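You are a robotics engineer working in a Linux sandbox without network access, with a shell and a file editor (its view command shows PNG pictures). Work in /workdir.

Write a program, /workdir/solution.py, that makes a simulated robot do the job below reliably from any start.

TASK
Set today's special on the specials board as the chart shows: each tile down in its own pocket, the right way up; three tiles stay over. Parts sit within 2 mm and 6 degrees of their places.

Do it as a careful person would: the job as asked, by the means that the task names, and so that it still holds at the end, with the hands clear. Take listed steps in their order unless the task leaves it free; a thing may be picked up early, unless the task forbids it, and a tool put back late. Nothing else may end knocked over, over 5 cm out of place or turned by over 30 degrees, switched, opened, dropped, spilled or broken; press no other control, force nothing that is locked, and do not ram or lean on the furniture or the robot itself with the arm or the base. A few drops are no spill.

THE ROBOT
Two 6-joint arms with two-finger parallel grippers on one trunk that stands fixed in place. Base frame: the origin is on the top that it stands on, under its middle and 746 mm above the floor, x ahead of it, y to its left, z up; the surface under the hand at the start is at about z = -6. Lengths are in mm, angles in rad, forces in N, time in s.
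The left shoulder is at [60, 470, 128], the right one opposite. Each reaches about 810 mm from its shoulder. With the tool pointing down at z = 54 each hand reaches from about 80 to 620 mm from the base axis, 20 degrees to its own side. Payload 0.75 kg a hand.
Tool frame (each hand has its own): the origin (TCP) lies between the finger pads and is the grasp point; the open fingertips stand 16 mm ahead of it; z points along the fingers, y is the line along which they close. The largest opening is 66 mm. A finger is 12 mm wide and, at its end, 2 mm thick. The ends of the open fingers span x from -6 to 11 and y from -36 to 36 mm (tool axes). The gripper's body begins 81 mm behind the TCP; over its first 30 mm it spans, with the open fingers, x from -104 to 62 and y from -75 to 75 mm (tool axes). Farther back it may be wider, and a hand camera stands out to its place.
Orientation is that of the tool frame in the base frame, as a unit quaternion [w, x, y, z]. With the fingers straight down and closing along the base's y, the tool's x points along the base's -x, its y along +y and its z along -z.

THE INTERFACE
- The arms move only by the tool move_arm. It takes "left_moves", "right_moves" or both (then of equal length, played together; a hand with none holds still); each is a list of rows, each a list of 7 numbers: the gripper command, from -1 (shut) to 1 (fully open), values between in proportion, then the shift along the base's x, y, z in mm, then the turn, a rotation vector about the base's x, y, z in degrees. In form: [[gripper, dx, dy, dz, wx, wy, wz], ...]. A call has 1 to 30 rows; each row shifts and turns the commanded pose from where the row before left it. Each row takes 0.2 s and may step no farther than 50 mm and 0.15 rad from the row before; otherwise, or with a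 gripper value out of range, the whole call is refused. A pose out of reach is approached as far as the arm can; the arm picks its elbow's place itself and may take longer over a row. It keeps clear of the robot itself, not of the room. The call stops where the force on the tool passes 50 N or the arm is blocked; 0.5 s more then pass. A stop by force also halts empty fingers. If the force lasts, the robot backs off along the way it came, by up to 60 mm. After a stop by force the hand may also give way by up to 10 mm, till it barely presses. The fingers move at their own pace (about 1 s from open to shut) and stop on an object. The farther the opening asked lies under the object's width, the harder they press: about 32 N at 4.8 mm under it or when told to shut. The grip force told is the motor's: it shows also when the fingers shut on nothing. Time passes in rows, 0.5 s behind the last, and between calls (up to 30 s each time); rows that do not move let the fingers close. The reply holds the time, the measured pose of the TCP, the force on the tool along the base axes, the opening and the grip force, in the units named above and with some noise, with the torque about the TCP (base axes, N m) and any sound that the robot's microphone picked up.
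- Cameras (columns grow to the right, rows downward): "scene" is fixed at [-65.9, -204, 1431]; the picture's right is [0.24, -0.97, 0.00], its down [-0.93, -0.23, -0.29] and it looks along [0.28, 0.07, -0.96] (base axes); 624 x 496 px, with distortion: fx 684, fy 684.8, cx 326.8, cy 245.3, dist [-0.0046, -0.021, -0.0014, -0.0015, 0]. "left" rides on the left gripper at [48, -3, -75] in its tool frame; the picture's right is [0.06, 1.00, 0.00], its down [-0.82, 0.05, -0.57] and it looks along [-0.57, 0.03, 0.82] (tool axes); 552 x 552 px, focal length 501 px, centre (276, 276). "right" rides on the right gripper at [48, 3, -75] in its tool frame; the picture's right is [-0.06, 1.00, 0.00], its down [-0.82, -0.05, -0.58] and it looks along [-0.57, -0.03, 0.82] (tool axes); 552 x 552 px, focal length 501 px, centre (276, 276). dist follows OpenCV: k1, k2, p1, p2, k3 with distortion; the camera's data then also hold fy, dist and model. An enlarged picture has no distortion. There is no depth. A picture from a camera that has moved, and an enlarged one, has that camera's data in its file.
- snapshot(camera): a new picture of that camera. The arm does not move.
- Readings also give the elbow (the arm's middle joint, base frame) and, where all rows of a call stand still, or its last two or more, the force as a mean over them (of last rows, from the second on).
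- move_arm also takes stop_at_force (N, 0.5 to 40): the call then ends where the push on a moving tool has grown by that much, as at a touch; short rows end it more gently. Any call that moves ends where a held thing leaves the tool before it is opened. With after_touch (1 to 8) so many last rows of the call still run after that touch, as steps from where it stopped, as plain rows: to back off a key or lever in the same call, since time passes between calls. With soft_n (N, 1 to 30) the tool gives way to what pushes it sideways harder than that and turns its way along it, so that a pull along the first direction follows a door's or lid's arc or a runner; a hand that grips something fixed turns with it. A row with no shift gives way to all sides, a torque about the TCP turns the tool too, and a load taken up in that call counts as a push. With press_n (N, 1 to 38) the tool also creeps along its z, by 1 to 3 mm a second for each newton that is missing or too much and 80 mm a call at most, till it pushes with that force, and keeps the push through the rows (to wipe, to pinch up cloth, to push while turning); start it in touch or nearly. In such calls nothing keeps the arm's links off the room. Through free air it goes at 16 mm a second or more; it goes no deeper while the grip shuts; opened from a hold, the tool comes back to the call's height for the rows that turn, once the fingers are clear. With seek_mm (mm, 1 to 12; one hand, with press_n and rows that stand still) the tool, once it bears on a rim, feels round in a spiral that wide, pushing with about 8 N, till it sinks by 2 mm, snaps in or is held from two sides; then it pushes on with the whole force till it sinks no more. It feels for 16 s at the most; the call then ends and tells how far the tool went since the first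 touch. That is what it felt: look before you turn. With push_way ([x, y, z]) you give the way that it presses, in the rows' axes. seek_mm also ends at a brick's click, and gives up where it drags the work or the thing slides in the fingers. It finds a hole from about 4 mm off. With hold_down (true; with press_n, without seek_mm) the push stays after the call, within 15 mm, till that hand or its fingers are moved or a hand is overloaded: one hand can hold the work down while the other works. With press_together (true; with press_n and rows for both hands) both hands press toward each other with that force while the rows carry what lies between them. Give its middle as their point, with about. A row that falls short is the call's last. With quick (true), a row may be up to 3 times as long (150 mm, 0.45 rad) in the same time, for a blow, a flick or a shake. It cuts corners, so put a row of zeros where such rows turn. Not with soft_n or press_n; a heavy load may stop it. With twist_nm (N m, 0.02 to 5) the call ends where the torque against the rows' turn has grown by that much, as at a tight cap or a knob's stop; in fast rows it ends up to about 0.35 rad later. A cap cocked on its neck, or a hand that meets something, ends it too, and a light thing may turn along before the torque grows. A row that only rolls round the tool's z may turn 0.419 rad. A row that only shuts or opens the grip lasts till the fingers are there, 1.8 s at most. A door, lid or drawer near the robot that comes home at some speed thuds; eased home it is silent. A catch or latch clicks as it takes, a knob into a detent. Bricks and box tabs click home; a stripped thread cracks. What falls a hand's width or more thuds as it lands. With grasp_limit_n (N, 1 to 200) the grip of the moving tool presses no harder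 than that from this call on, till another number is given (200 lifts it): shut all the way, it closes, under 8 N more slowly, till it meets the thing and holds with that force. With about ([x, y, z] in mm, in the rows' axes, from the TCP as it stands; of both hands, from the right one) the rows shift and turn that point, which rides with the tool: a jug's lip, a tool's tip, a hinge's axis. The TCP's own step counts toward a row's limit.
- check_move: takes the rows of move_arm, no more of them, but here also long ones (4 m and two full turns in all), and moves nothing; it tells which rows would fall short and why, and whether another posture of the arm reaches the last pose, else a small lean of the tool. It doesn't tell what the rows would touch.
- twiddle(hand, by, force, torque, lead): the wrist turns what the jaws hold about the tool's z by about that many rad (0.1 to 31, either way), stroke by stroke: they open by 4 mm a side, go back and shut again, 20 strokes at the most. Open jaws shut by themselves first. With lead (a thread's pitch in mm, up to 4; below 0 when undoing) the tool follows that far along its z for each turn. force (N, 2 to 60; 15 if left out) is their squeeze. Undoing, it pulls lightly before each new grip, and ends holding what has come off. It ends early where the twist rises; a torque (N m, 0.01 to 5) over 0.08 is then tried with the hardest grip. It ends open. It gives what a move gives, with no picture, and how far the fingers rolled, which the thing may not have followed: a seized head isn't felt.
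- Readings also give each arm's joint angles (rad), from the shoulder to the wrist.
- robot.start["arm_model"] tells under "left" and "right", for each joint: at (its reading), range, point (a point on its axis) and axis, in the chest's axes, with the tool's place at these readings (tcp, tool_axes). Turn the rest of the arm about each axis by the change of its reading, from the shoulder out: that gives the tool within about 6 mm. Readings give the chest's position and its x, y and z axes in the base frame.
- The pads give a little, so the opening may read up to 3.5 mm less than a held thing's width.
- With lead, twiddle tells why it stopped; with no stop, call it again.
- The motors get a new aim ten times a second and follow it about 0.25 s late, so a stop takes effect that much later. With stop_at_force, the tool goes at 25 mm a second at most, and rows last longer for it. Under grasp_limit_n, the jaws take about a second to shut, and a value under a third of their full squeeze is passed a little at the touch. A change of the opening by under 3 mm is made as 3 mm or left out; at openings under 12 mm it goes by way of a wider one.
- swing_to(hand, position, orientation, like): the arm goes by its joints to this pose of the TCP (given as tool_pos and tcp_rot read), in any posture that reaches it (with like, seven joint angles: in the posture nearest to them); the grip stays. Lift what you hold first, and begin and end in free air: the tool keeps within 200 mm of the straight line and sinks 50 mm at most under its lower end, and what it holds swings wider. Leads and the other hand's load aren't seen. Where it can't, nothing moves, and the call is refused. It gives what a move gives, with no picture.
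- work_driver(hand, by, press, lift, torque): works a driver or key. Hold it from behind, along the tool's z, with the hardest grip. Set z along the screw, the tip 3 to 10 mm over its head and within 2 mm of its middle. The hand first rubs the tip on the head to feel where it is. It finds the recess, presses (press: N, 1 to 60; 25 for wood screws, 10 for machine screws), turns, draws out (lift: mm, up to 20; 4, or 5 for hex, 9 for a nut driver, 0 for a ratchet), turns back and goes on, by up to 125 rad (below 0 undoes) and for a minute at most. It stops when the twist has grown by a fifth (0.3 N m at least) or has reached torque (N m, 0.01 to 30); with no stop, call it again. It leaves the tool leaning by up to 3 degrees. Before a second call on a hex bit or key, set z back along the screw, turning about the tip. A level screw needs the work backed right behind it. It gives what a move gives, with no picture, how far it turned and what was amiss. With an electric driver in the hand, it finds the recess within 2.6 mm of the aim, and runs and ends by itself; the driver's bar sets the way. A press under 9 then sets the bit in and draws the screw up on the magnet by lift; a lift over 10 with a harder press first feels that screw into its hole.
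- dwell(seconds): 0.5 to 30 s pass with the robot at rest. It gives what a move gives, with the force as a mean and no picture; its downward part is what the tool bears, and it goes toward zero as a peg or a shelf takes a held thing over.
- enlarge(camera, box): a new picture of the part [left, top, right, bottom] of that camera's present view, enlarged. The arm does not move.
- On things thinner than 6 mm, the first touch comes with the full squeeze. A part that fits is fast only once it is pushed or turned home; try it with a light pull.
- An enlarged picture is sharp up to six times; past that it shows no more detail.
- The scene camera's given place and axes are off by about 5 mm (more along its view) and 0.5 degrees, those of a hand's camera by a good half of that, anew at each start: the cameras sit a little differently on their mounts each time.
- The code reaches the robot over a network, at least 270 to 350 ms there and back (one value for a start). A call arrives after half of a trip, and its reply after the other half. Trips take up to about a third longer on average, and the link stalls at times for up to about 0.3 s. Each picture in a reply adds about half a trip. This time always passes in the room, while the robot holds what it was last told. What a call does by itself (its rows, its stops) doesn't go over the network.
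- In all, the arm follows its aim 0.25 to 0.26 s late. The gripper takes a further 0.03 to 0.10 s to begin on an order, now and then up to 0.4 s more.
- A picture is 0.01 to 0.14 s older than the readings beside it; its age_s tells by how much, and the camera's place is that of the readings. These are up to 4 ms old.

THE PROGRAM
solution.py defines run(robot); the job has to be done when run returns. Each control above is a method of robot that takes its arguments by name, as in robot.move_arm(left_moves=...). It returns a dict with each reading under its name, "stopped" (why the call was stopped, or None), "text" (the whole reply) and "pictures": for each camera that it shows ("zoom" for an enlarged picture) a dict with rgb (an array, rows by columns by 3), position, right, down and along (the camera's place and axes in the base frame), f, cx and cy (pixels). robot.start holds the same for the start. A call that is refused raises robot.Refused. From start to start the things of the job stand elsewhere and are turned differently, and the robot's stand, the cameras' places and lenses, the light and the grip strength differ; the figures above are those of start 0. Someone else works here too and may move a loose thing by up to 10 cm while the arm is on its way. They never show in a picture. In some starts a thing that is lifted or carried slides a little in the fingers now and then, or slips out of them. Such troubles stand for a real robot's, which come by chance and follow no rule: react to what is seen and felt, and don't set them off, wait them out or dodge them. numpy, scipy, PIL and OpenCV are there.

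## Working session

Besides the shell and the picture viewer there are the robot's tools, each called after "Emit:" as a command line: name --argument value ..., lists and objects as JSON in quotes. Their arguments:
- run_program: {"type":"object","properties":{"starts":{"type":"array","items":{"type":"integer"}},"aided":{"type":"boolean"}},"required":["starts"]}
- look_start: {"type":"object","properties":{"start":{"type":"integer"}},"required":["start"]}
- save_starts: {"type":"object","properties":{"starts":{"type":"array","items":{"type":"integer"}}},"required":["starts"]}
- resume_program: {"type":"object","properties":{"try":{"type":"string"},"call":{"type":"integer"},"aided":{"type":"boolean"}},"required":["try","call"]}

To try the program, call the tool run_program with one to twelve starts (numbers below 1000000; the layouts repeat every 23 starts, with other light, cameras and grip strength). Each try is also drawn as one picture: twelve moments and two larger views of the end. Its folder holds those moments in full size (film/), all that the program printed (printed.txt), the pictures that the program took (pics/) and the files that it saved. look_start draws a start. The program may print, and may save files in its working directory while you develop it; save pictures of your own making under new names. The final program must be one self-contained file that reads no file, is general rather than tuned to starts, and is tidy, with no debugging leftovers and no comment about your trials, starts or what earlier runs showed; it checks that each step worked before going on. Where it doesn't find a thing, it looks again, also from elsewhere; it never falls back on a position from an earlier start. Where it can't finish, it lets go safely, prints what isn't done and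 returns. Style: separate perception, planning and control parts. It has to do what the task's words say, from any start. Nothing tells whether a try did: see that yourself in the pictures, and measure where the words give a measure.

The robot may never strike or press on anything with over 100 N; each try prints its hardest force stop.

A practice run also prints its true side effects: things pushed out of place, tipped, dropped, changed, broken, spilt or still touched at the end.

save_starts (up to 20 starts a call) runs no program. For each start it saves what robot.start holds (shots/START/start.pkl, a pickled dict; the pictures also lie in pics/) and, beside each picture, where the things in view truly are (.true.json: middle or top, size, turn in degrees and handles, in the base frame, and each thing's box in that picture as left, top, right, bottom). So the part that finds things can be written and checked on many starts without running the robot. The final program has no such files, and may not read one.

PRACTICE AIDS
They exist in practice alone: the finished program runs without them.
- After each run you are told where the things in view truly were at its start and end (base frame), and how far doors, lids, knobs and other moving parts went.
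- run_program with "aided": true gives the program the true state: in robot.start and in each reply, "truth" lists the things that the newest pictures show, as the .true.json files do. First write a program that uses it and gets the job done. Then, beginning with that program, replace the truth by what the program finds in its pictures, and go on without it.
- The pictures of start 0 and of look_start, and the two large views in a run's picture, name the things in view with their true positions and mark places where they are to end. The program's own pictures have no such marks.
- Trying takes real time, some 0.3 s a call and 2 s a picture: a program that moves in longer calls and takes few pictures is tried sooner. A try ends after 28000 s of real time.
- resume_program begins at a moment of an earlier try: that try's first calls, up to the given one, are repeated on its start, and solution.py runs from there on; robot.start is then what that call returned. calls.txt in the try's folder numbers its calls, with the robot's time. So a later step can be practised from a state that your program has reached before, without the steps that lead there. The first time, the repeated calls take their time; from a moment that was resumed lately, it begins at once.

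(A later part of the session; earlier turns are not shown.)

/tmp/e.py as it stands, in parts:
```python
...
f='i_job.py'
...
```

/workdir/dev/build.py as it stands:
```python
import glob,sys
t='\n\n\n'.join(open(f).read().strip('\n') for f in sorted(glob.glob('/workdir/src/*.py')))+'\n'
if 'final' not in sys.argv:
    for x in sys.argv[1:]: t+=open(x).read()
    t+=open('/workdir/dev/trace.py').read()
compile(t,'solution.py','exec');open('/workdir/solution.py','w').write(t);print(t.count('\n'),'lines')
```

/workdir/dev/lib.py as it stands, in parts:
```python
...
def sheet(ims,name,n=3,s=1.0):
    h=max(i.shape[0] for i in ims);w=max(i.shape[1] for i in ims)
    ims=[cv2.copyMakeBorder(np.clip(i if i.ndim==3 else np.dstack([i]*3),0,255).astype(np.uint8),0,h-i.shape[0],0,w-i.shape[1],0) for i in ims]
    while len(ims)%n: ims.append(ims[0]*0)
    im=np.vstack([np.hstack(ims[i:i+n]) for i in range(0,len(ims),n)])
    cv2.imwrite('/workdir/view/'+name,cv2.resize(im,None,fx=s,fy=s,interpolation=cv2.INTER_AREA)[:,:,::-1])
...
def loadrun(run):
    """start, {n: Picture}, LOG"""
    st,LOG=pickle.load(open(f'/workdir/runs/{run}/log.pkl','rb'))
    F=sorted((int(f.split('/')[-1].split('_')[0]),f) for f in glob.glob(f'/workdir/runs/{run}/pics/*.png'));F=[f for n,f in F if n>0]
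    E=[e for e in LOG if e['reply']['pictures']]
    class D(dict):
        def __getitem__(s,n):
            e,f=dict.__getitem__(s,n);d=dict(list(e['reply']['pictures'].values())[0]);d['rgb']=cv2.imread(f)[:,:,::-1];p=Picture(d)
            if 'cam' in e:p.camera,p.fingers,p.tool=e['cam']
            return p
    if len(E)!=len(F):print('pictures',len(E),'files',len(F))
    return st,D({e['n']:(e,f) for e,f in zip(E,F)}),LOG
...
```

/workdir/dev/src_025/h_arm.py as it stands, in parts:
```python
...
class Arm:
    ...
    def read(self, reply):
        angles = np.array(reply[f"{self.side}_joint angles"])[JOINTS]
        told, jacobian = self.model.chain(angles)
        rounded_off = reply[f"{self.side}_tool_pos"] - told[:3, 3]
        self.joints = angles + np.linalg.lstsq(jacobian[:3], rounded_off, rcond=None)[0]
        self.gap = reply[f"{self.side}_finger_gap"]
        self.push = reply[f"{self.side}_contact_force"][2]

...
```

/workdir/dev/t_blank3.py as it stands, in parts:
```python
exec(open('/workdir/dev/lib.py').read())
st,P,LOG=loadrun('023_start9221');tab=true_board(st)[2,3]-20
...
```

Emit:
run_program --starts '[259682,763475,244987,383264,596429,510801,89396,36543,797890,696070,772730,615342]'

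```text
start 259682: the program ran to its end; ended at 1070 s after 677 calls; force stops 0; side effects: none; picture: runs/025_start259682/film.png
truly, at the start (base frame, mm): specials board middle [374.0, -28.0, 1.0], turned -85.0 degrees; letter tile middle [254.0, 360.0, 9.0], turned 80.0 degrees; letter tile middle [462.0, 341.0, 9.0], turned 5.0 degrees; letter tile middle [235.0, -313.0, 9.0], turned 1.0 degrees; letter tile middle [523.0, -342.0, -1.0], turned 9.0 degrees; letter tile middle [379.0, 240.0, 9.0], turned -62.0 degrees; letter tile middle [557.0, 221.0, -1.0], turned -125.0 degrees; letter tile middle [241.0, 289.0, 9.0], turned -84.0 degrees; letter tile middle [265.0, -385.0, 9.0], turned -77.0 degrees; letter tile middle [473.0, -426.0, 9.0], turned 124.0 degrees; letter tile middle [286.0, 217.0, 9.0], turned 33.0 degrees; letter tile middle [341.0, -379.0, 9.0], turned -82.0 degrees; price tile middle [279.0, -490.0, 9.0], turned -145.0 degrees; price tile middle [445.0, -226.0, 9.0], turned -21.0 degrees; price tile middle [445.0, 423.0, 9.0], turned 50.0 degrees; price tile middle [334.0, 307.0, 9.0], turned -161.0 degrees
truly, at the end (base frame, mm): specials board middle [374.0, -28.0, 1.0], turned -85.0 degrees; letter tile middle [356.0, -50.0, 14.0], turned -85.0 degrees; letter tile middle [411.0, 35.0, 14.0], turned -85.0 degrees; letter tile middle [414.0, -4.0, 14.0], turned -85.0 degrees; letter tile middle [417.0, -45.0, 14.0], turned -85.0 degrees; letter tile middle [421.0, -84.0, 14.0], turned -85.0 degrees; letter tile middle [350.0, 30.0, 14.0], turned -85.0 degrees; letter tile middle [423.0, -124.0, 14.0], turned -85.0 degrees; letter tile middle [408.0, 75.0, 14.0], turned -85.0 degrees; letter tile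 middle [360.0, -90.0, 14.0], turned -85.0 degrees; letter tile middle [362.0, -130.0, 14.0], turned -85.0 degrees; price tile middle [287.0, 25.0, 14.0], turned -85.0 degrees; price tile middle [291.0, -15.0, 14.0], turned -86.0 degrees; price tile middle [294.0, -54.0, 14.0], turned -85.0 degrees; price tile middle [297.0, -95.0, 14.0], turned -85.0 degrees; tile board middle [335.0, 305.0, -4.0], turned -80.0 degrees
The board is set as the chart shows.

start 763475: the program ran to its end; ended at 748 s after 526 calls; force stops 0; side effects: none; picture: runs/025_start763475/film.png
truly, at the start (base frame, mm): specials board middle [364.0, 52.0, 3.0], turned -94.0 degrees; letter tile middle [249.0, 506.0, 11.0], turned 138.0 degrees; letter tile middle [494.0, 382.0, 11.0], turned -97.0 degrees; letter tile middle [263.0, -165.0, 11.0], turned -11.0 degrees; letter tile middle [504.0, -248.0, 11.0], turned 177.0 degrees; letter tile middle [372.0, 302.0, 11.0], turned 35.0 degrees; letter tile middle [450.0, 254.0, 11.0], turned 22.0 degrees; letter tile middle [223.0, 397.0, 6.0], turned -174.0 degrees; letter tile middle [286.0, -300.0, 11.0], turned 35.0 degrees; letter tile middle [403.0, -392.0, 11.0], turned 85.0 degrees; letter tile middle [293.0, 356.0, 11.0], turned 116.0 degrees; letter tile middle [353.0, -252.0, 11.0], turned -94.0 degrees; price tile middle [239.0, -434.0, 1.0], turned 132.0 degrees; price tile middle [431.0, -167.0, 11.0], turned -45.0 degrees; price tile middle [479.0, 448.0, 11.0], turned 22.0 degrees; price tile middle [400.0, 395.0, 11.0], turned -175.0 degrees
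truly, at the end (base frame, mm): specials board middle [361.0, 52.0, 3.0], turned -93.0 degrees; letter tile middle [410.0, 150.0, 16.0], turned -93.0 degrees; letter tile middle [407.0, 110.0, 16.0], turned -93.0 degrees; letter tile middle [404.0, 70.0, 16.0], turned -93.0 degrees; letter tile middle [403.0, 29.0, 16.0], turned -93.0 degrees; letter tile middle [399.0, -9.0, 16.0], turned -93.0 degrees; letter tile middle [345.0, 113.0, 16.0], turned -93.0 degrees; letter tile middle [347.0, 154.0, 16.0], turned -93.0 degrees; letter tile middle [398.0, -50.0, 16.0], turned -93.0 degrees; letter tile middle [341.0, 34.0, 16.0], turned -94.0 degrees; letter tile middle [338.0, -7.0, 16.0], turned -93.0 degrees; letter tile middle [335.0, -47.0, 16.0], turned -93.0 degrees; price tile middle [283.0, 117.0, 16.0], turned -93.0 degrees; price tile middle [281.0, 77.0, 16.0], turned -94.0 degrees; price tile middle [279.0, 37.0, 16.0], turned -93.0 degrees; price tile middle [276.0, -3.0, 16.0], turned -93.0 degrees
The board is set as the chart shows.

start 244987: the program ran to its end; ended at 825 s after 562 calls; force stops 0; side effects: none; picture: runs/025_start244987/film.png
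truly, at the start (base frame, mm): specials board middle [380.0, 26.0, 4.0], turned -94.0 degrees; letter tile middle [312.0, 510.0, 9.0], turned 11.0 degrees; letter tile middle [466.0, 390.0, 12.0], turned 137.0 degrees; letter tile middle [270.0, -198.0, 12.0], turned -15.0 degrees; letter tile middle [412.0, -279.0, 12.0], turned -20.0 degrees; letter tile middle [416.0, 236.0, 12.0], turned 174.0 degrees; letter tile middle [522.0, 285.0, 12.0], turned 49.0 degrees; letter tile middle [175.0, -309.0, 7.0], turned -15.0 degrees; letter tile middle [484.0, -425.0, 12.0], turned -75.0 degrees; letter tile middle [323.0, 303.0, 12.0], turned -85.0 degrees; letter tile middle [355.0, -290.0, 12.0], turned -98.0 degrees; price tile middle [269.0, -409.0, 12.0], turned 93.0 degrees; price tile middle [480.0, -266.0, 12.0], turned 5.0 degrees; price tile middle [517.0, 502.0, 12.0], turned -111.0 degrees; price tile middle [388.0, 365.0, 12.0], turned -169.0 degrees; spare letter tile middle [366.0, -202.0, 12.0], turned -96.0 degrees
truly, at the end (base frame, mm): specials board middle [380.0, 26.0, 4.0], turned -94.0 degrees; letter tile middle [430.0, 123.0, 17.0], turned -94.0 degrees; letter tile middle [426.0, 83.0, 17.0], turned -94.0 degrees; letter tile middle [423.0, 43.0, 17.0], turned -94.0 degrees; letter tile middle [421.0, 3.0, 17.0], turned -94.0 degrees; letter tile middle [417.0, -36.0, 17.0], turned -94.0 degrees; letter tile middle [365.0, 88.0, 17.0], turned -94.0 degrees; letter tile middle [368.0, 128.0, 17.0], turned -94.0 degrees; letter tile middle [414.0, -77.0, 17.0], turned -94.0 degrees; letter tile middle [359.0, 8.0, 17.0], turned -94.0 degrees; letter tile middle [356.0, -33.0, 17.0], turned -94.0 degrees; letter tile middle [353.0,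 -72.0, 17.0], turned -94.0 degrees; price tile middle [302.0, 92.0, 17.0], turned -94.0 degrees; price tile middle [300.0, 52.0, 17.0], turned -94.0 degrees; price tile middle [297.0, 12.0, 17.0], turned -94.0 degrees; price tile middle [294.0, -28.0, 17.0], turned -94.0 degrees
The board is set as the chart shows.

start 383264: the program ran to its end; ended at 763 s after 564 calls; force stops 0; side effects: none; picture: runs/025_start383264/film.png
truly, at the start (base frame, mm): specials board middle [388.0, 44.0, 3.0], turned -81.0 degrees; letter tile middle [201.0, 496.0, 11.0], turned 28.0 degrees; letter tile middle [327.0, -224.0, 11.0], turned -6.0 degrees; letter tile middle [574.0, -233.0, 11.0], turned -157.0 degrees; letter tile middle [368.0, 298.0, 11.0], turned 154.0 degrees; letter tile middle [189.0, 394.0, 11.0], turned -165.0 degrees; letter tile middle [287.0, -290.0, 11.0], turned -147.0 degrees; letter tile middle [516.0, -319.0, 11.0], turned 61.0 degrees; letter tile middle [210.0, 298.0, 11.0], turned 101.0 degrees; letter tile middle [424.0, -303.0, 11.0], turned -89.0 degrees; price tile middle [326.0, -438.0, 11.0], turned 132.0 degrees; price tile middle [517.0, -171.0, 11.0], turned -88.0 degrees; price tile middle [440.0, 496.0, 11.0], turned 168.0 degrees; price tile middle [331.0, 380.0, 11.0], turned -173.0 degrees; spare letter tile middle [422.0, -214.0, 11.0], turned -88.0 degrees; tile board middle [424.0, -303.0, -2.0], turned -89.0 degrees
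truly, at the end (base frame, mm): specials board middle [388.0, 44.0, 3.0], turned -81.0 degrees; letter tile middle [415.0, 149.0, 16.0], turned -81.0 degrees; letter tile middle [421.0, 109.0, 16.0], turned -81.0 degrees; letter tile middle [427.0, 70.0, 16.0], turned -81.0 degrees; letter tile middle [433.0, 30.0, 16.0], turned -81.0 degrees; letter tile middle [439.0, -10.0, 16.0], turned -81.0 degrees; letter tile middle [359.0, 99.0, 16.0], turned -81.0 degrees; letter tile middle [353.0, 140.0, 16.0], turned -81.0 degrees; letter tile middle [445.0, -49.0, 16.0], turned -81.0 degrees; letter tile middle [372.0, 21.0, 16.0], turned -81.0 degrees; letter tile middle [378.0, -19.0, 16.0], turned -81.0 degrees; letter tile middle [384.0, -59.0, 16.0], turned -81.0 degrees; price tile middle [299.0, 90.0, 16.0], turned -81.0 degrees; price tile middle [304.0, 51.0, 16.0], turned -81.0 degrees; price tile middle [311.0, 11.0, 16.0], turned -81.0 degrees; price tile middle [316.0, -29.0, 16.0], turned -81.0 degrees
The board is set as the chart shows.

start 596429: the program ran to its end; ended at 813 s after 582 calls; force stops 0; side effects: none; picture: runs/025_start596429/film.png
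truly, at the start (base frame, mm): specials board middle [382.0, -46.0, 1.0], turned -89.0 degrees; letter tile middle [234.0, 471.0, 5.0], turned 3.0 degrees; letter tile middle [463.0, 293.0, 9.0], turned -121.0 degrees; letter tile middle [276.0, -262.0, 9.0], turned -7.0 degrees; letter tile middle [447.0, -351.0, 9.0], turned 124.0 degrees; letter tile middle [316.0, 170.0, 9.0], turned 158.0 degrees; letter tile middle [452.0, 182.0, 9.0], turned 158.0 degrees; letter tile middle [179.0, -358.0, -1.0], turned 9.0 degrees; letter tile middle [416.0, -498.0, 5.0], turned 53.0 degrees; letter tile middle [161.0, 301.0, 8.0], turned -84.0 degrees; letter tile middle [372.0, -342.0, 9.0], turned -90.0 degrees; price tile middle [241.0, -491.0, 7.0], turned 126.0 degrees; price tile middle [469.0, -274.0, 9.0], turned 59.0 degrees; price tile middle [407.0, 411.0, 9.0], turned -53.0 degrees; price tile middle [327.0, 309.0, 9.0], turned -176.0 degrees; spare letter tile middle [370.0, -253.0, 9.0], turned -88.0 degrees
truly, at the end (base frame, mm): specials board middle [388.0, -47.0, 1.0], turned -90.0 degrees; letter tile middle [430.0, 53.0, 14.0], turned -90.0 degrees; letter tile middle [430.0, -107.0, 14.0], turned -90.0 degrees; letter tile middle [430.0, -27.0, 14.0], turned -90.0 degrees; letter tile middle [430.0, -67.0, 14.0], turned -90.0 degrees; letter tile middle [429.0, 13.0, 14.0], turned -90.0 degrees; letter tile middle [368.0, 14.0, 14.0], turned -90.0 degrees; letter tile middle [368.0, 53.0, 14.0], turned -90.0 degrees; letter tile middle [429.0, -147.0, 14.0], turned -90.0 degrees; letter tile middle [368.0, -67.0, 14.0], turned -90.0 degrees; letter tile middle [368.0, -107.0, 14.0], turned -90.0 degrees; letter tile middle [368.0, -148.0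, 14.0], turned -90.0 degrees; price tile middle [306.0, 14.0, 14.0], turned -90.0 degrees; price tile middle [306.0, -26.0, 14.0], turned -90.0 degrees; price tile middle [305.0, -67.0, 14.0], turned -90.0 degrees; price tile middle [306.0, -108.0, 14.0], turned -90.0 degrees
The board is set as the chart shows.

start 510801: the program ran to its end; ended at 715 s after 492 calls; force stops 0; side effects: none; picture: runs/025_start510801/film.png
truly, at the start (base frame, mm): specials board middle [398.0, 22.0, 6.0], turned -95.0 degrees; letter tile middle [383.0, 393.0, 14.0], turned 86.0 degrees; letter tile middle [519.0, 308.0, 14.0], turned -110.0 degrees; letter tile middle [261.0, -212.0, 14.0], turned -17.0 degrees; letter tile middle [414.0, -334.0, 14.0], turned -140.0 degrees; letter tile middle [432.0, 219.0, 14.0], turned 136.0 degrees; letter tile middle [506.0, 211.0, 14.0], turned 48.0 degrees; letter tile middle [243.0, 368.0, 4.0], turned -123.0 degrees; letter tile middle [292.0, -278.0, 14.0], turned -21.0 degrees; letter tile middle [404.0, -454.0, 14.0], turned 51.0 degrees; letter tile middle [352.0, 249.0, 14.0], turned 73.0 degrees; letter tile middle [342.0, -307.0, 14.0], turned -100.0 degrees; price tile middle [148.0, -294.0, 4.0], turned 0.0 degrees; price tile middle [472.0, -206.0, 14.0], turned 89.0 degrees; price tile middle [567.0, 432.0, 14.0], turned 122.0 degrees; price tile middle [433.0, 347.0, 14.0], turned 178.0 degrees
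truly, at the end (base frame, mm): specials board middle [398.0, 22.0, 6.0], turned -94.0 degrees; letter tile middle [449.0, 119.0, 19.0], turned -94.0 degrees; letter tile middle [444.0, 79.0, 19.0], turned -95.0 degrees; letter tile middle [442.0, 39.0, 19.0], turned -95.0 degrees; letter tile middle [438.0, -2.0, 19.0], turned -94.0 degrees; letter tile middle [436.0, -40.0, 19.0], turned -95.0 degrees; letter tile middle [383.0, 83.0, 19.0], turned -94.0 degrees; letter tile middle [386.0, 123.0, 19.0], turned -94.0 degrees; letter tile middle [432.0, -81.0, 19.0], turned -94.0 degrees; letter tile middle [377.0, 3.0, 19.0], turned -94.0 degrees; letter tile middle [374.0, -36.0, 19.0], turned -94.0 degrees; letter tile middle [370.0, -76.0, 19.0], turned -94.0 degrees; price tile middle [321.0, 89.0, 19.0], turned -94.0 degrees; price tile middle [318.0, 48.0, 19.0], turned -94.0 degrees; price tile middle [315.0, 9.0, 19.0], turned -94.0 degrees; price tile middle [311.0, -31.0, 19.0], turned -94.0 degrees
The board is set as the chart shows.

start 89396: the program ran to its end; ended at 819 s after 591 calls; force stops 0; side effects: none; picture: runs/025_start89396/film.png
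truly, at the start (base frame, mm): specials board middle [385.0, 40.0, 8.0], turned -101.0 degrees; letter tile middle [438.0, 521.0, 6.0], turned -164.0 degrees; letter tile middle [633.0, 392.0, 6.0], turned -75.0 degrees; letter tile middle [235.0, -218.0, 16.0], turned -8.0 degrees; letter tile middle [411.0, -323.0, 16.0], turned -105.0 degrees; letter tile middle [438.0, 245.0, 16.0], turned 122.0 degrees; letter tile middle [591.0, 301.0, 16.0], turned -142.0 degrees; letter tile middle [362.0, 415.0, 16.0], turned 39.0 degrees; letter tile middle [207.0, -281.0, 16.0], turned -73.0 degrees; letter tile middle [402.0, -436.0, 16.0], turned -21.0 degrees; letter tile middle [363.0, 261.0, 16.0], turned 71.0 degrees; letter tile middle [329.0, -299.0, 16.0], turned -91.0 degrees; price tile middle [209.0, -452.0, 11.0], turned -89.0 degrees; price tile middle [400.0, -232.0, 16.0], turned 35.0 degrees; price tile middle [516.0, 522.0, 6.0], turned -49.0 degrees; price tile middle [438.0, 354.0, 16.0], turned -178.0 degrees
truly, at the end (base frame, mm): specials board middle [385.0, 40.0, 8.0], turned -101.0 degrees; letter tile middle [445.0, 130.0, 21.0], turned -101.0 degrees; letter tile middle [438.0, 92.0, 21.0], turned -101.0 degrees; letter tile middle [430.0, 52.0, 21.0], turned -101.0 degrees; letter tile middle [422.0, 12.0, 21.0], turned -101.0 degrees; letter tile middle [415.0, -26.0, 21.0], turned -101.0 degrees; letter tile middle [377.0, 102.0, 21.0], turned -101.0 degrees; letter tile middle [384.0, 142.0, 21.0], turned -101.0 degrees; letter tile middle [408.0, -67.0, 21.0], turned -101.0 degrees; letter tile middle [362.0, 24.0, 21.0], turned -101.0 degrees; letter tile middle [354.0, -15.0, 21.0], turned -101.0 degrees; letter tile middle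 [347.0, -55.0, 21.0], turned -101.0 degrees; price tile middle [315.0, 114.0, 21.0], turned -100.0 degrees; price tile middle [308.0, 75.0, 21.0], turned -100.0 degrees; price tile middle [301.0, 36.0, 21.0], turned -101.0 degrees; price tile middle [293.0, -4.0, 21.0], turned -101.0 degrees
The board is set as the chart shows.

start 36543: the program ran to its end; ended at 887 s after 641 calls; force stops 0; side effects: none; picture: runs/025_start36543/film.png
truly, at the start (base frame, mm): specials board middle [399.0, 23.0, 1.0], turned -95.0 degrees; letter tile middle [294.0, 467.0, 9.0], turned -177.0 degrees; letter tile middle [558.0, 344.0, 6.0], turned -168.0 degrees; letter tile middle [260.0, -192.0, 9.0], turned -20.0 degrees; letter tile middle [466.0, -352.0, 9.0], turned -94.0 degrees; letter tile middle [417.0, 299.0, 9.0], turned 67.0 degrees; letter tile middle [509.0, 219.0, 4.0], turned -97.0 degrees; letter tile middle [265.0, 401.0, 9.0], turned -34.0 degrees; letter tile middle [209.0, -289.0, 9.0], turned -155.0 degrees; letter tile middle [332.0, 333.0, 9.0], turned -34.0 degrees; letter tile middle [335.0, -292.0, 9.0], turned -103.0 degrees; price tile middle [188.0, -360.0, 9.0], turned 139.0 degrees; price tile middle [447.0, -254.0, 9.0], turned -48.0 degrees; price tile middle [565.0, 481.0, 9.0], turned -161.0 degrees; price tile middle [395.0, 393.0, 9.0], turned -177.0 degrees; spare letter tile middle [355.0, -206.0, 9.0], turned -102.0 degrees
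truly, at the end (base frame, mm): specials board middle [399.0, 23.0, 1.0], turned -95.0 degrees; letter tile middle [450.0, 120.0, 14.0], turned -95.0 degrees; letter tile middle [435.0, -40.0, 14.0], turned -95.0 degrees; letter tile middle [442.0, 40.0, 14.0], turned -95.0 degrees; letter tile middle [438.0, 0.0, 14.0], turned -95.0 degrees; letter tile middle [446.0, 80.0, 14.0], turned -95.0 degrees; letter tile middle [384.0, 85.0, 14.0], turned -95.0 degrees; letter tile middle [388.0, 125.0, 14.0], turned -95.0 degrees; letter tile middle [431.0, -80.0, 14.0], turned -95.0 degrees; letter tile middle [377.0, 6.0, 14.0], turned -95.0 degrees; letter tile middle [373.0, -34.0, 14.0], turned -95.0 degrees; letter tile middle [370.0, -75.0, 14.0], turned -95.0 degrees; price tile middle [322.0, 90.0, 14.0], turned -94.0 degrees; price tile middle [318.0, 51.0, 14.0], turned -95.0 degrees; price tile middle [315.0, 10.0, 14.0], turned -95.0 degrees; price tile middle [311.0, -29.0, 14.0], turned -95.0 degrees
The board is set as the chart shows.

start 797890: the program ran to its end; ended at 709 s after 498 calls; force stops 0; side effects: none; picture: runs/025_start797890/film.png
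truly, at the start (base frame, mm): specials board middle [384.0, -58.0, 2.0], turned -85.0 degrees; letter tile middle [461.0, 216.0, 10.0], turned 6.0 degrees; letter tile middle [306.0, -285.0, 10.0], turned -1.0 degrees; letter tile middle [499.0, -354.0, 10.0], turned 91.0 degrees; letter tile middle [322.0, 140.0, 10.0], turned -98.0 degrees; letter tile middle [385.0, 170.0, 10.0], turned 66.0 degrees; letter tile middle [161.0, 238.0, 10.0], turned -65.0 degrees; letter tile middle [247.0, -413.0, 7.0], turned -147.0 degrees; letter tile middle [575.0, -437.0, 10.0], turned -53.0 degrees; letter tile middle [188.0, 109.0, 10.0], turned -74.0 degrees; letter tile middle [410.0, -354.0, 10.0], turned -84.0 degrees; price tile middle [328.0, -536.0, 0.0], turned 21.0 degrees; price tile middle [474.0, -278.0, 10.0], turned -72.0 degrees; price tile middle [384.0, 404.0, 10.0], turned 39.0 degrees; tile board middle [311.0, 264.0, -4.0], turned -81.0 degrees; chart middle [651.0, -14.0, 124.0], turned -81.0 degrees
truly, at the end (base frame, mm): specials board middle [384.0, -58.0, 2.0], turned -85.0 degrees; letter tile middle [418.0, 45.0, 15.0], turned -85.0 degrees; letter tile middle [421.0, 5.0, 15.0], turned -85.0 degrees; letter tile middle [424.0, -35.0, 15.0], turned -85.0 degrees; letter tile middle [428.0, -74.0, 15.0], turned -85.0 degrees; letter tile middle [431.0, -114.0, 15.0], turned -85.0 degrees; letter tile middle [359.0, 0.0, 15.0], turned -86.0 degrees; letter tile middle [356.0, 40.0, 15.0], turned -85.0 degrees; letter tile middle [434.0, -155.0, 15.0], turned -85.0 degrees; letter tile middle [366.0, -79.0, 15.0], turned -85.0 degrees; letter tile middle [368.0, -119.0, 15.0], turned -85.0 degrees; letter tile middle [372.0, -159.0, 15.0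], turned -86.0 degrees; price tile middle [298.0, -4.0, 15.0], turned -85.0 degrees; price tile middle [300.0, -44.0, 15.0], turned -85.0 degrees; price tile middle [304.0, -85.0, 15.0], turned -85.0 degrees; price tile middle [307.0, -124.0, 15.0], turned -85.0 degrees
The board is set as the chart shows.

start 696070: the program ran to its end; ended at 767 s after 542 calls; force stops 0; side effects: none; picture: runs/025_start696070/film.png
truly, at the start (base frame, mm): specials board middle [419.0, -23.0, 7.0], turned -93.0 degrees; letter tile middle [297.0, 355.0, 15.0], turned -54.0 degrees; letter tile middle [572.0, 295.0, 11.0], turned 40.0 degrees; letter tile middle [239.0, -303.0, 15.0], turned 1.0 degrees; letter tile middle [464.0, -359.0, 15.0], turned -141.0 degrees; letter tile middle [396.0, 159.0, 15.0], turned -168.0 degrees; letter tile middle [459.0, 171.0, 15.0], turned -7.0 degrees; letter tile middle [269.0, 288.0, 15.0], turned 103.0 degrees; letter tile middle [251.0, -381.0, 15.0], turned 99.0 degrees; letter tile middle [416.0, -516.0, 11.0], turned -73.0 degrees; letter tile middle [330.0, 196.0, 15.0], turned -151.0 degrees; letter tile middle [345.0, -369.0, 15.0], turned -82.0 degrees; price tile middle [237.0, -504.0, 15.0], turned 165.0 degrees; price tile middle [564.0, -329.0, 5.0], turned 163.0 degrees; price tile middle [537.0, 367.0, 15.0], turned -47.0 degrees; price tile middle [395.0, 282.0, 15.0], turned -176.0 degrees
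truly, at the end (base frame, mm): specials board middle [420.0, -23.0, 7.0], turned -92.0 degrees; letter tile middle [466.0, 76.0, 20.0], turned -92.0 degrees; letter tile middle [460.0, -84.0, 20.0], turned -92.0 degrees; letter tile middle [462.0, -4.0, 20.0], turned -93.0 degrees; letter tile middle [462.0, -45.0, 20.0], turned -92.0 degrees; letter tile middle [465.0, 36.0, 20.0], turned -93.0 degrees; letter tile middle [402.0, 38.0, 20.0], turned -93.0 degrees; letter tile middle [404.0, 79.0, 20.0], turned -92.0 degrees; letter tile middle [458.0, -125.0, 20.0], turned -93.0 degrees; letter tile middle [399.0, -41.0, 20.0], turned -92.0 degrees; letter tile middle [397.0, -82.0, 20.0], turned -93.0 degrees; letter tile middle [396.0, -122.0, 20.0], turned -93.0 degrees; price tile middle [341.0, 41.0, 20.0], turned -92.0 degrees; price tile middle [340.0, 0.0, 20.0], turned -93.0 degrees; price tile middle [337.0, -39.0, 20.0], turned -92.0 degrees; price tile middle [335.0, -80.0, 20.0], turned -92.0 degrees
The board is set as the chart shows.

start 772730: the program ran to its end; ended at 831 s after 592 calls; force stops 0; side effects: none; picture: runs/025_start772730/film.png
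truly, at the start (base frame, mm): specials board middle [380.0, -12.0, 1.0], turned -97.0 degrees; letter tile middle [256.0, 397.0, 9.0], turned -47.0 degrees; letter tile middle [455.0, 296.0, 9.0], turned -98.0 degrees; letter tile middle [271.0, -240.0, 9.0], turned -8.0 degrees; letter tile middle [445.0, -303.0, 9.0], turned 115.0 degrees; letter tile middle [357.0, 245.0, 9.0], turned -148.0 degrees; letter tile middle [548.0, 265.0, -1.0], turned 150.0 degrees; letter tile middle [292.0, 313.0, 9.0], turned 107.0 degrees; letter tile middle [303.0, -322.0, 9.0], turned -175.0 degrees; letter tile middle [407.0, -511.0, -1.0], turned 53.0 degrees; letter tile middle [289.0, 220.0, 9.0], turned -86.0 degrees; letter tile middle [366.0, -322.0, 9.0], turned -91.0 degrees; price tile middle [337.0, -480.0, 4.0], turned 146.0 degrees; price tile middle [545.0, -271.0, 4.0], turned -95.0 degrees; price tile middle [504.0, 402.0, 9.0], turned 63.0 degrees; price tile middle [361.0, 310.0, 9.0], turned -176.0 degrees
truly, at the end (base frame, mm): specials board middle [380.0, -12.0, 1.0], turned -97.0 degrees; letter tile middle [435.0, 82.0, 14.0], turned -97.0 degrees; letter tile middle [415.0, -76.0, 14.0], turned -97.0 degrees; letter tile middle [424.0, 3.0, 14.0], turned -97.0 degrees; letter tile middle [420.0, -37.0, 14.0], turned -97.0 degrees; letter tile middle [429.0, 43.0, 14.0], turned -97.0 degrees; letter tile middle [368.0, 50.0, 14.0], turned -97.0 degrees; letter tile middle [373.0, 90.0, 14.0], turned -97.0 degrees; letter tile middle [410.0, -117.0, 14.0], turned -97.0 degrees; letter tile middle [358.0, -30.0, 14.0], turned -97.0 degrees; letter tile middle [352.0, -69.0, 14.0], turned -97.0 degrees; letter tile middle [347.0, -109.0, 14.0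], turned -97.0 degrees; price tile middle [307.0, 57.0, 14.0], turned -97.0 degrees; price tile middle [302.0, 19.0, 14.0], turned -97.0 degrees; price tile middle [297.0, -21.0, 14.0], turned -97.0 degrees; price tile middle [291.0, -61.0, 14.0], turned -97.0 degrees
The board is set as the chart shows.

start 615342: the program ran to its end; ended at 776 s after 569 calls; force stops 0; side effects: none; picture: runs/025_start615342/film.png
truly, at the start (base frame, mm): specials board middle [370.0, -24.0, 4.0], turned -88.0 degrees; letter tile middle [449.0, 288.0, 12.0], turned -94.0 degrees; letter tile middle [294.0, -235.0, 12.0], turned -6.0 degrees; letter tile middle [531.0, -346.0, 12.0], turned -26.0 degrees; letter tile middle [322.0, 178.0, 12.0], turned -128.0 degrees; letter tile middle [415.0, 201.0, 12.0], turned 35.0 degrees; letter tile middle [177.0, 251.0, 8.0], turned 30.0 degrees; letter tile middle [300.0, -329.0, 12.0], turned -98.0 degrees; letter tile middle [592.0, -436.0, 2.0], turned 56.0 degrees; letter tile middle [194.0, 145.0, 8.0], turned 65.0 degrees; letter tile middle [392.0, -313.0, 12.0], turned -89.0 degrees; price tile middle [312.0, -501.0, 2.0], turned 32.0 degrees; price tile middle [538.0, -267.0, 12.0], turned -29.0 degrees; price tile middle [454.0, 353.0, 12.0], turned -78.0 degrees; price tile middle [354.0, 297.0, 12.0], turned -172.0 degrees; spare letter tile middle [389.0, -225.0, 12.0], turned -87.0 degrees
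truly, at the end (base frame, mm): specials board middle [370.0, -24.0, 4.0], turned -88.0 degrees; letter tile middle [408.0, 78.0, 17.0], turned -88.0 degrees; letter tile middle [410.0, 38.0, 17.0], turned -88.0 degrees; letter tile middle [411.0, -1.0, 17.0], turned -88.0 degrees; letter tile middle [413.0, -42.0, 17.0], turned -88.0 degrees; letter tile middle [414.0, -82.0, 17.0], turned -88.0 degrees; letter tile middle [348.0, 36.0, 17.0], turned -88.0 degrees; letter tile middle [346.0, 75.0, 17.0], turned -88.0 degrees; letter tile middle [416.0, -122.0, 17.0], turned -88.0 degrees; letter tile middle [351.0, -44.0, 17.0], turned -88.0 degrees; letter tile middle [352.0, -85.0, 17.0], turned -88.0 degrees; letter tile middle [354.0, -124.0, 17.0], turned -88.0 degrees; price tile middle [286.0, 33.0, 17.0], turned -88.0 degrees; price tile middle [288.0, -6.0, 17.0], turned -88.0 degrees; price tile middle [288.0, -46.0, 17.0], turned -88.0 degrees; price tile middle [290.0, -86.0, 17.0], turned -88.0 degrees
The board is set as the chart shows.
```

```bash
cd /workdir; cat > dev/ends.py <<'EOF'
exec(open('/workdir/dev/lib.py').read())
ims=[]
for d in sorted(glob.glob(f'/workdir/runs/{sys.argv[1]}_*')):
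    F=[f for n,f in sorted((int(f.split('/')[-1].split('_')[0]),f) for f in glob.glob(d+'/pics/*.png'))]
    i=max(k for k,f in enumerate(F) if 'zoom' in f);print(d[-12:],len(F),'pics; after last zoom',len(F)-1-i)
    im=cv2.resize(cv2.imread(F[i])[:,:,::-1],(400,400),interpolation=cv2.INTER_AREA);cv2.putText(im,d.split('start')[1],(5,25),0,.8,(255,255,0),2);ims.append(im)
sheet(ims,'a.png',4,.85)
EOF
python dev/ends.py 025; head -5 runs/025_start259682/calls.txt
```

```text
_start244987 141 pics; after last zoom 0
_start259682 191 pics; after last zoom 15
5_start36543 149 pics; after last zoom 0
_start383264 138 pics; after last zoom 0
_start510801 137 pics; after last zoom 0
_start596429 143 pics; after last zoom 0
_start615342 141 pics; after last zoom 0
_start696070 141 pics; after last zoom 0
_start763475 138 pics; after last zoom 0
_start772730 148 pics; after last zoom 0
_start797890 138 pics; after last zoom 0
5_start89396 142 pics; after last zoom 0
1 4.6 s move_arm
2 11.5 s move_arm
3 11.9 s snapshot
4 16.4 s move_arm
5 16.8 s snapshot
```

View /workdir/view/a.png

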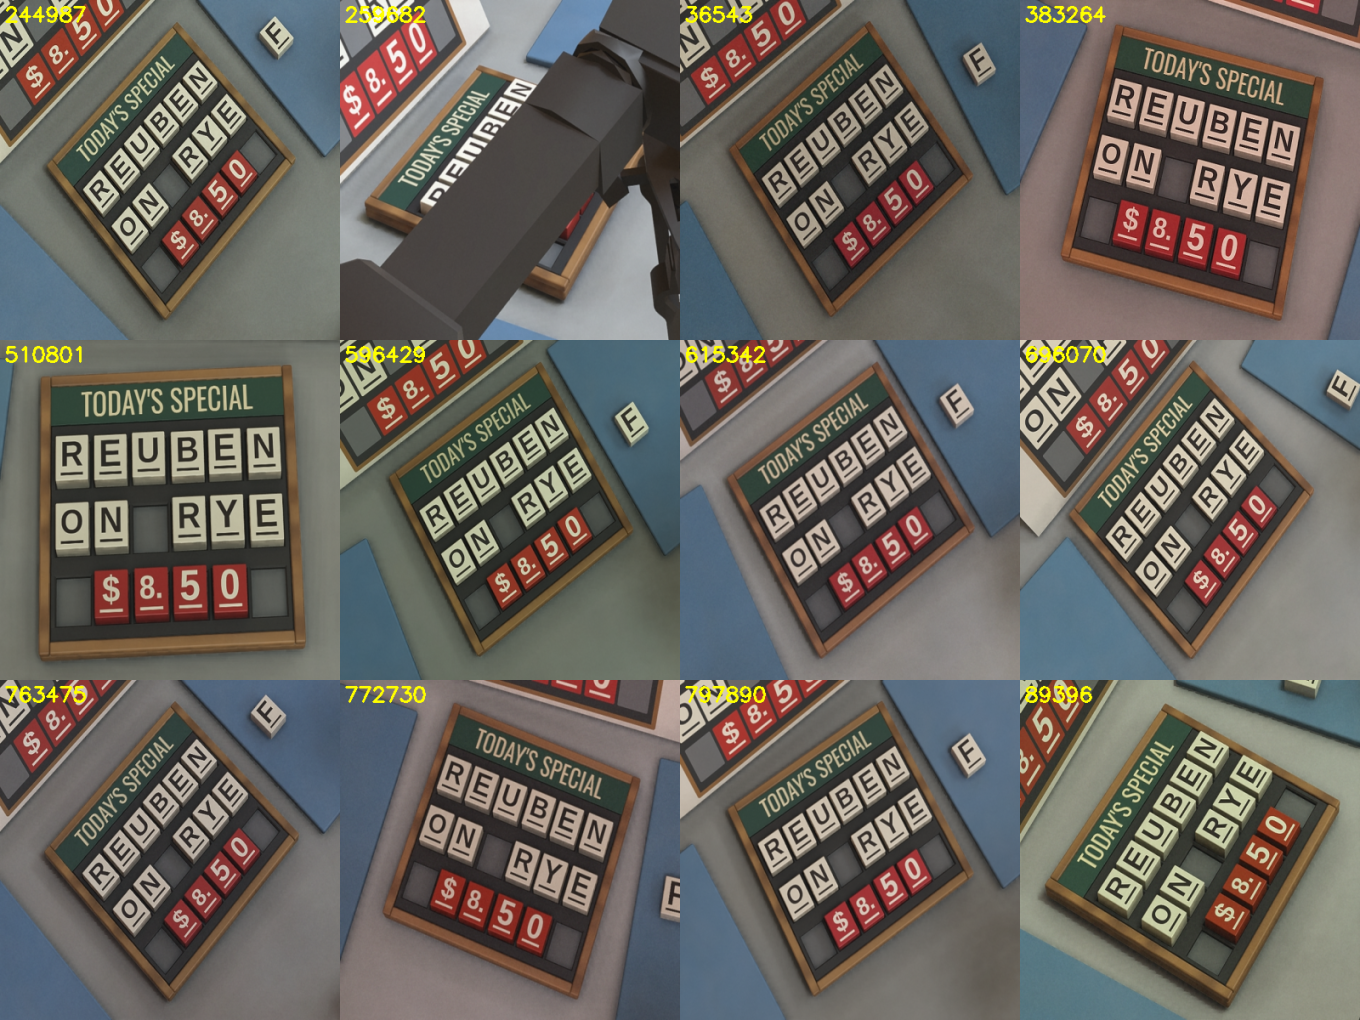

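```bash
cd /workdir && python - <<'EOF'
exec(open('/workdir/dev/lib.py').read())
L=lambda s:[f for n,f in sorted((int(f.split('/')[-1].split('_')[0]),f) for f in glob.glob(f'/workdir/runs/025_start{s}/pics/*.png'))]
F=L(259682);R=lambda f:cv2.resize(cv2.imread(f)[:,:,::-1],(552,552),interpolation=cv2.INTER_AREA)
z=cv2.imread(L(696070)[-1])[:,:,::-1];h,w=z.shape[:2]
sheet([R(F[i]) for i in (-15,-12,-9,-4,-2)]+[cv2.resize(z[:int(h*.55),int(w*.45):],(552,552))],'a.png',3,.7)
EOF
```

```text
(no output)
```

View /workdir/view/a.png

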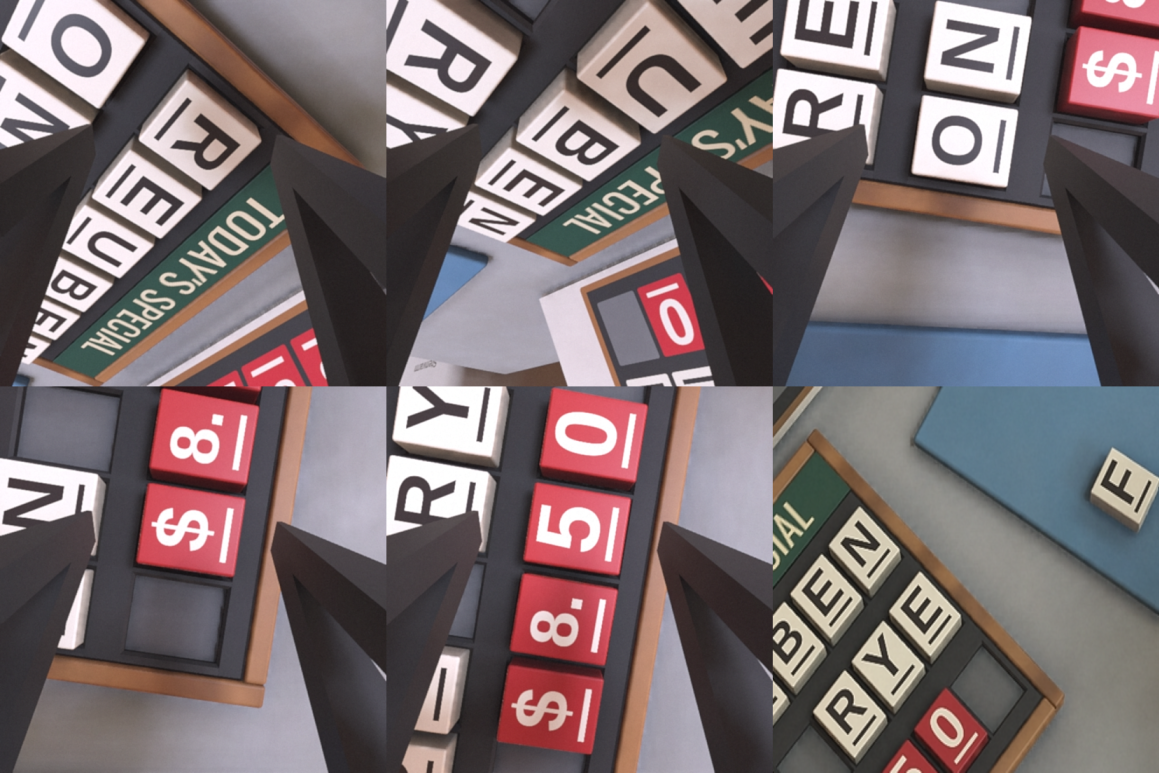

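```bash
cd /workdir && cp solution.py dev/solution_final_025.py && python dev/build.py && python - <<'EOF'
import numpy as np
r=np.random.default_rng(77);s=[int(r.integers(1000,43000))*23+k%23 for k in range(1,61)]
for i in range(0,60,12):print(s[i:i+12])
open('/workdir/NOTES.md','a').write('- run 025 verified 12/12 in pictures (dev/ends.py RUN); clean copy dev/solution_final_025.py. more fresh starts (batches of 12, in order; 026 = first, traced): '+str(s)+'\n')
EOF
```

```text
2117 lines
[80754, 782209, 636114, 555431, 791366, 258595, 858620, 346089, 958465, 330842, 368448, 399890]
[338412, 797056, 204071, 110715, 903250, 383934, 226316, 787425, 727741, 755894, 736460, 606419]
[961034, 149296, 768733, 370604, 674596, 864186, 459778, 967872, 220580, 706134, 160437, 178401]
[62873, 871646, 200231, 179394, 465791, 350861, 273145, 364226, 343780, 397946, 639079, 135012]
[553222, 202197, 554466, 752221, 351700, 96263, 954279, 402372, 465669, 25749, 986414, 468938]
```

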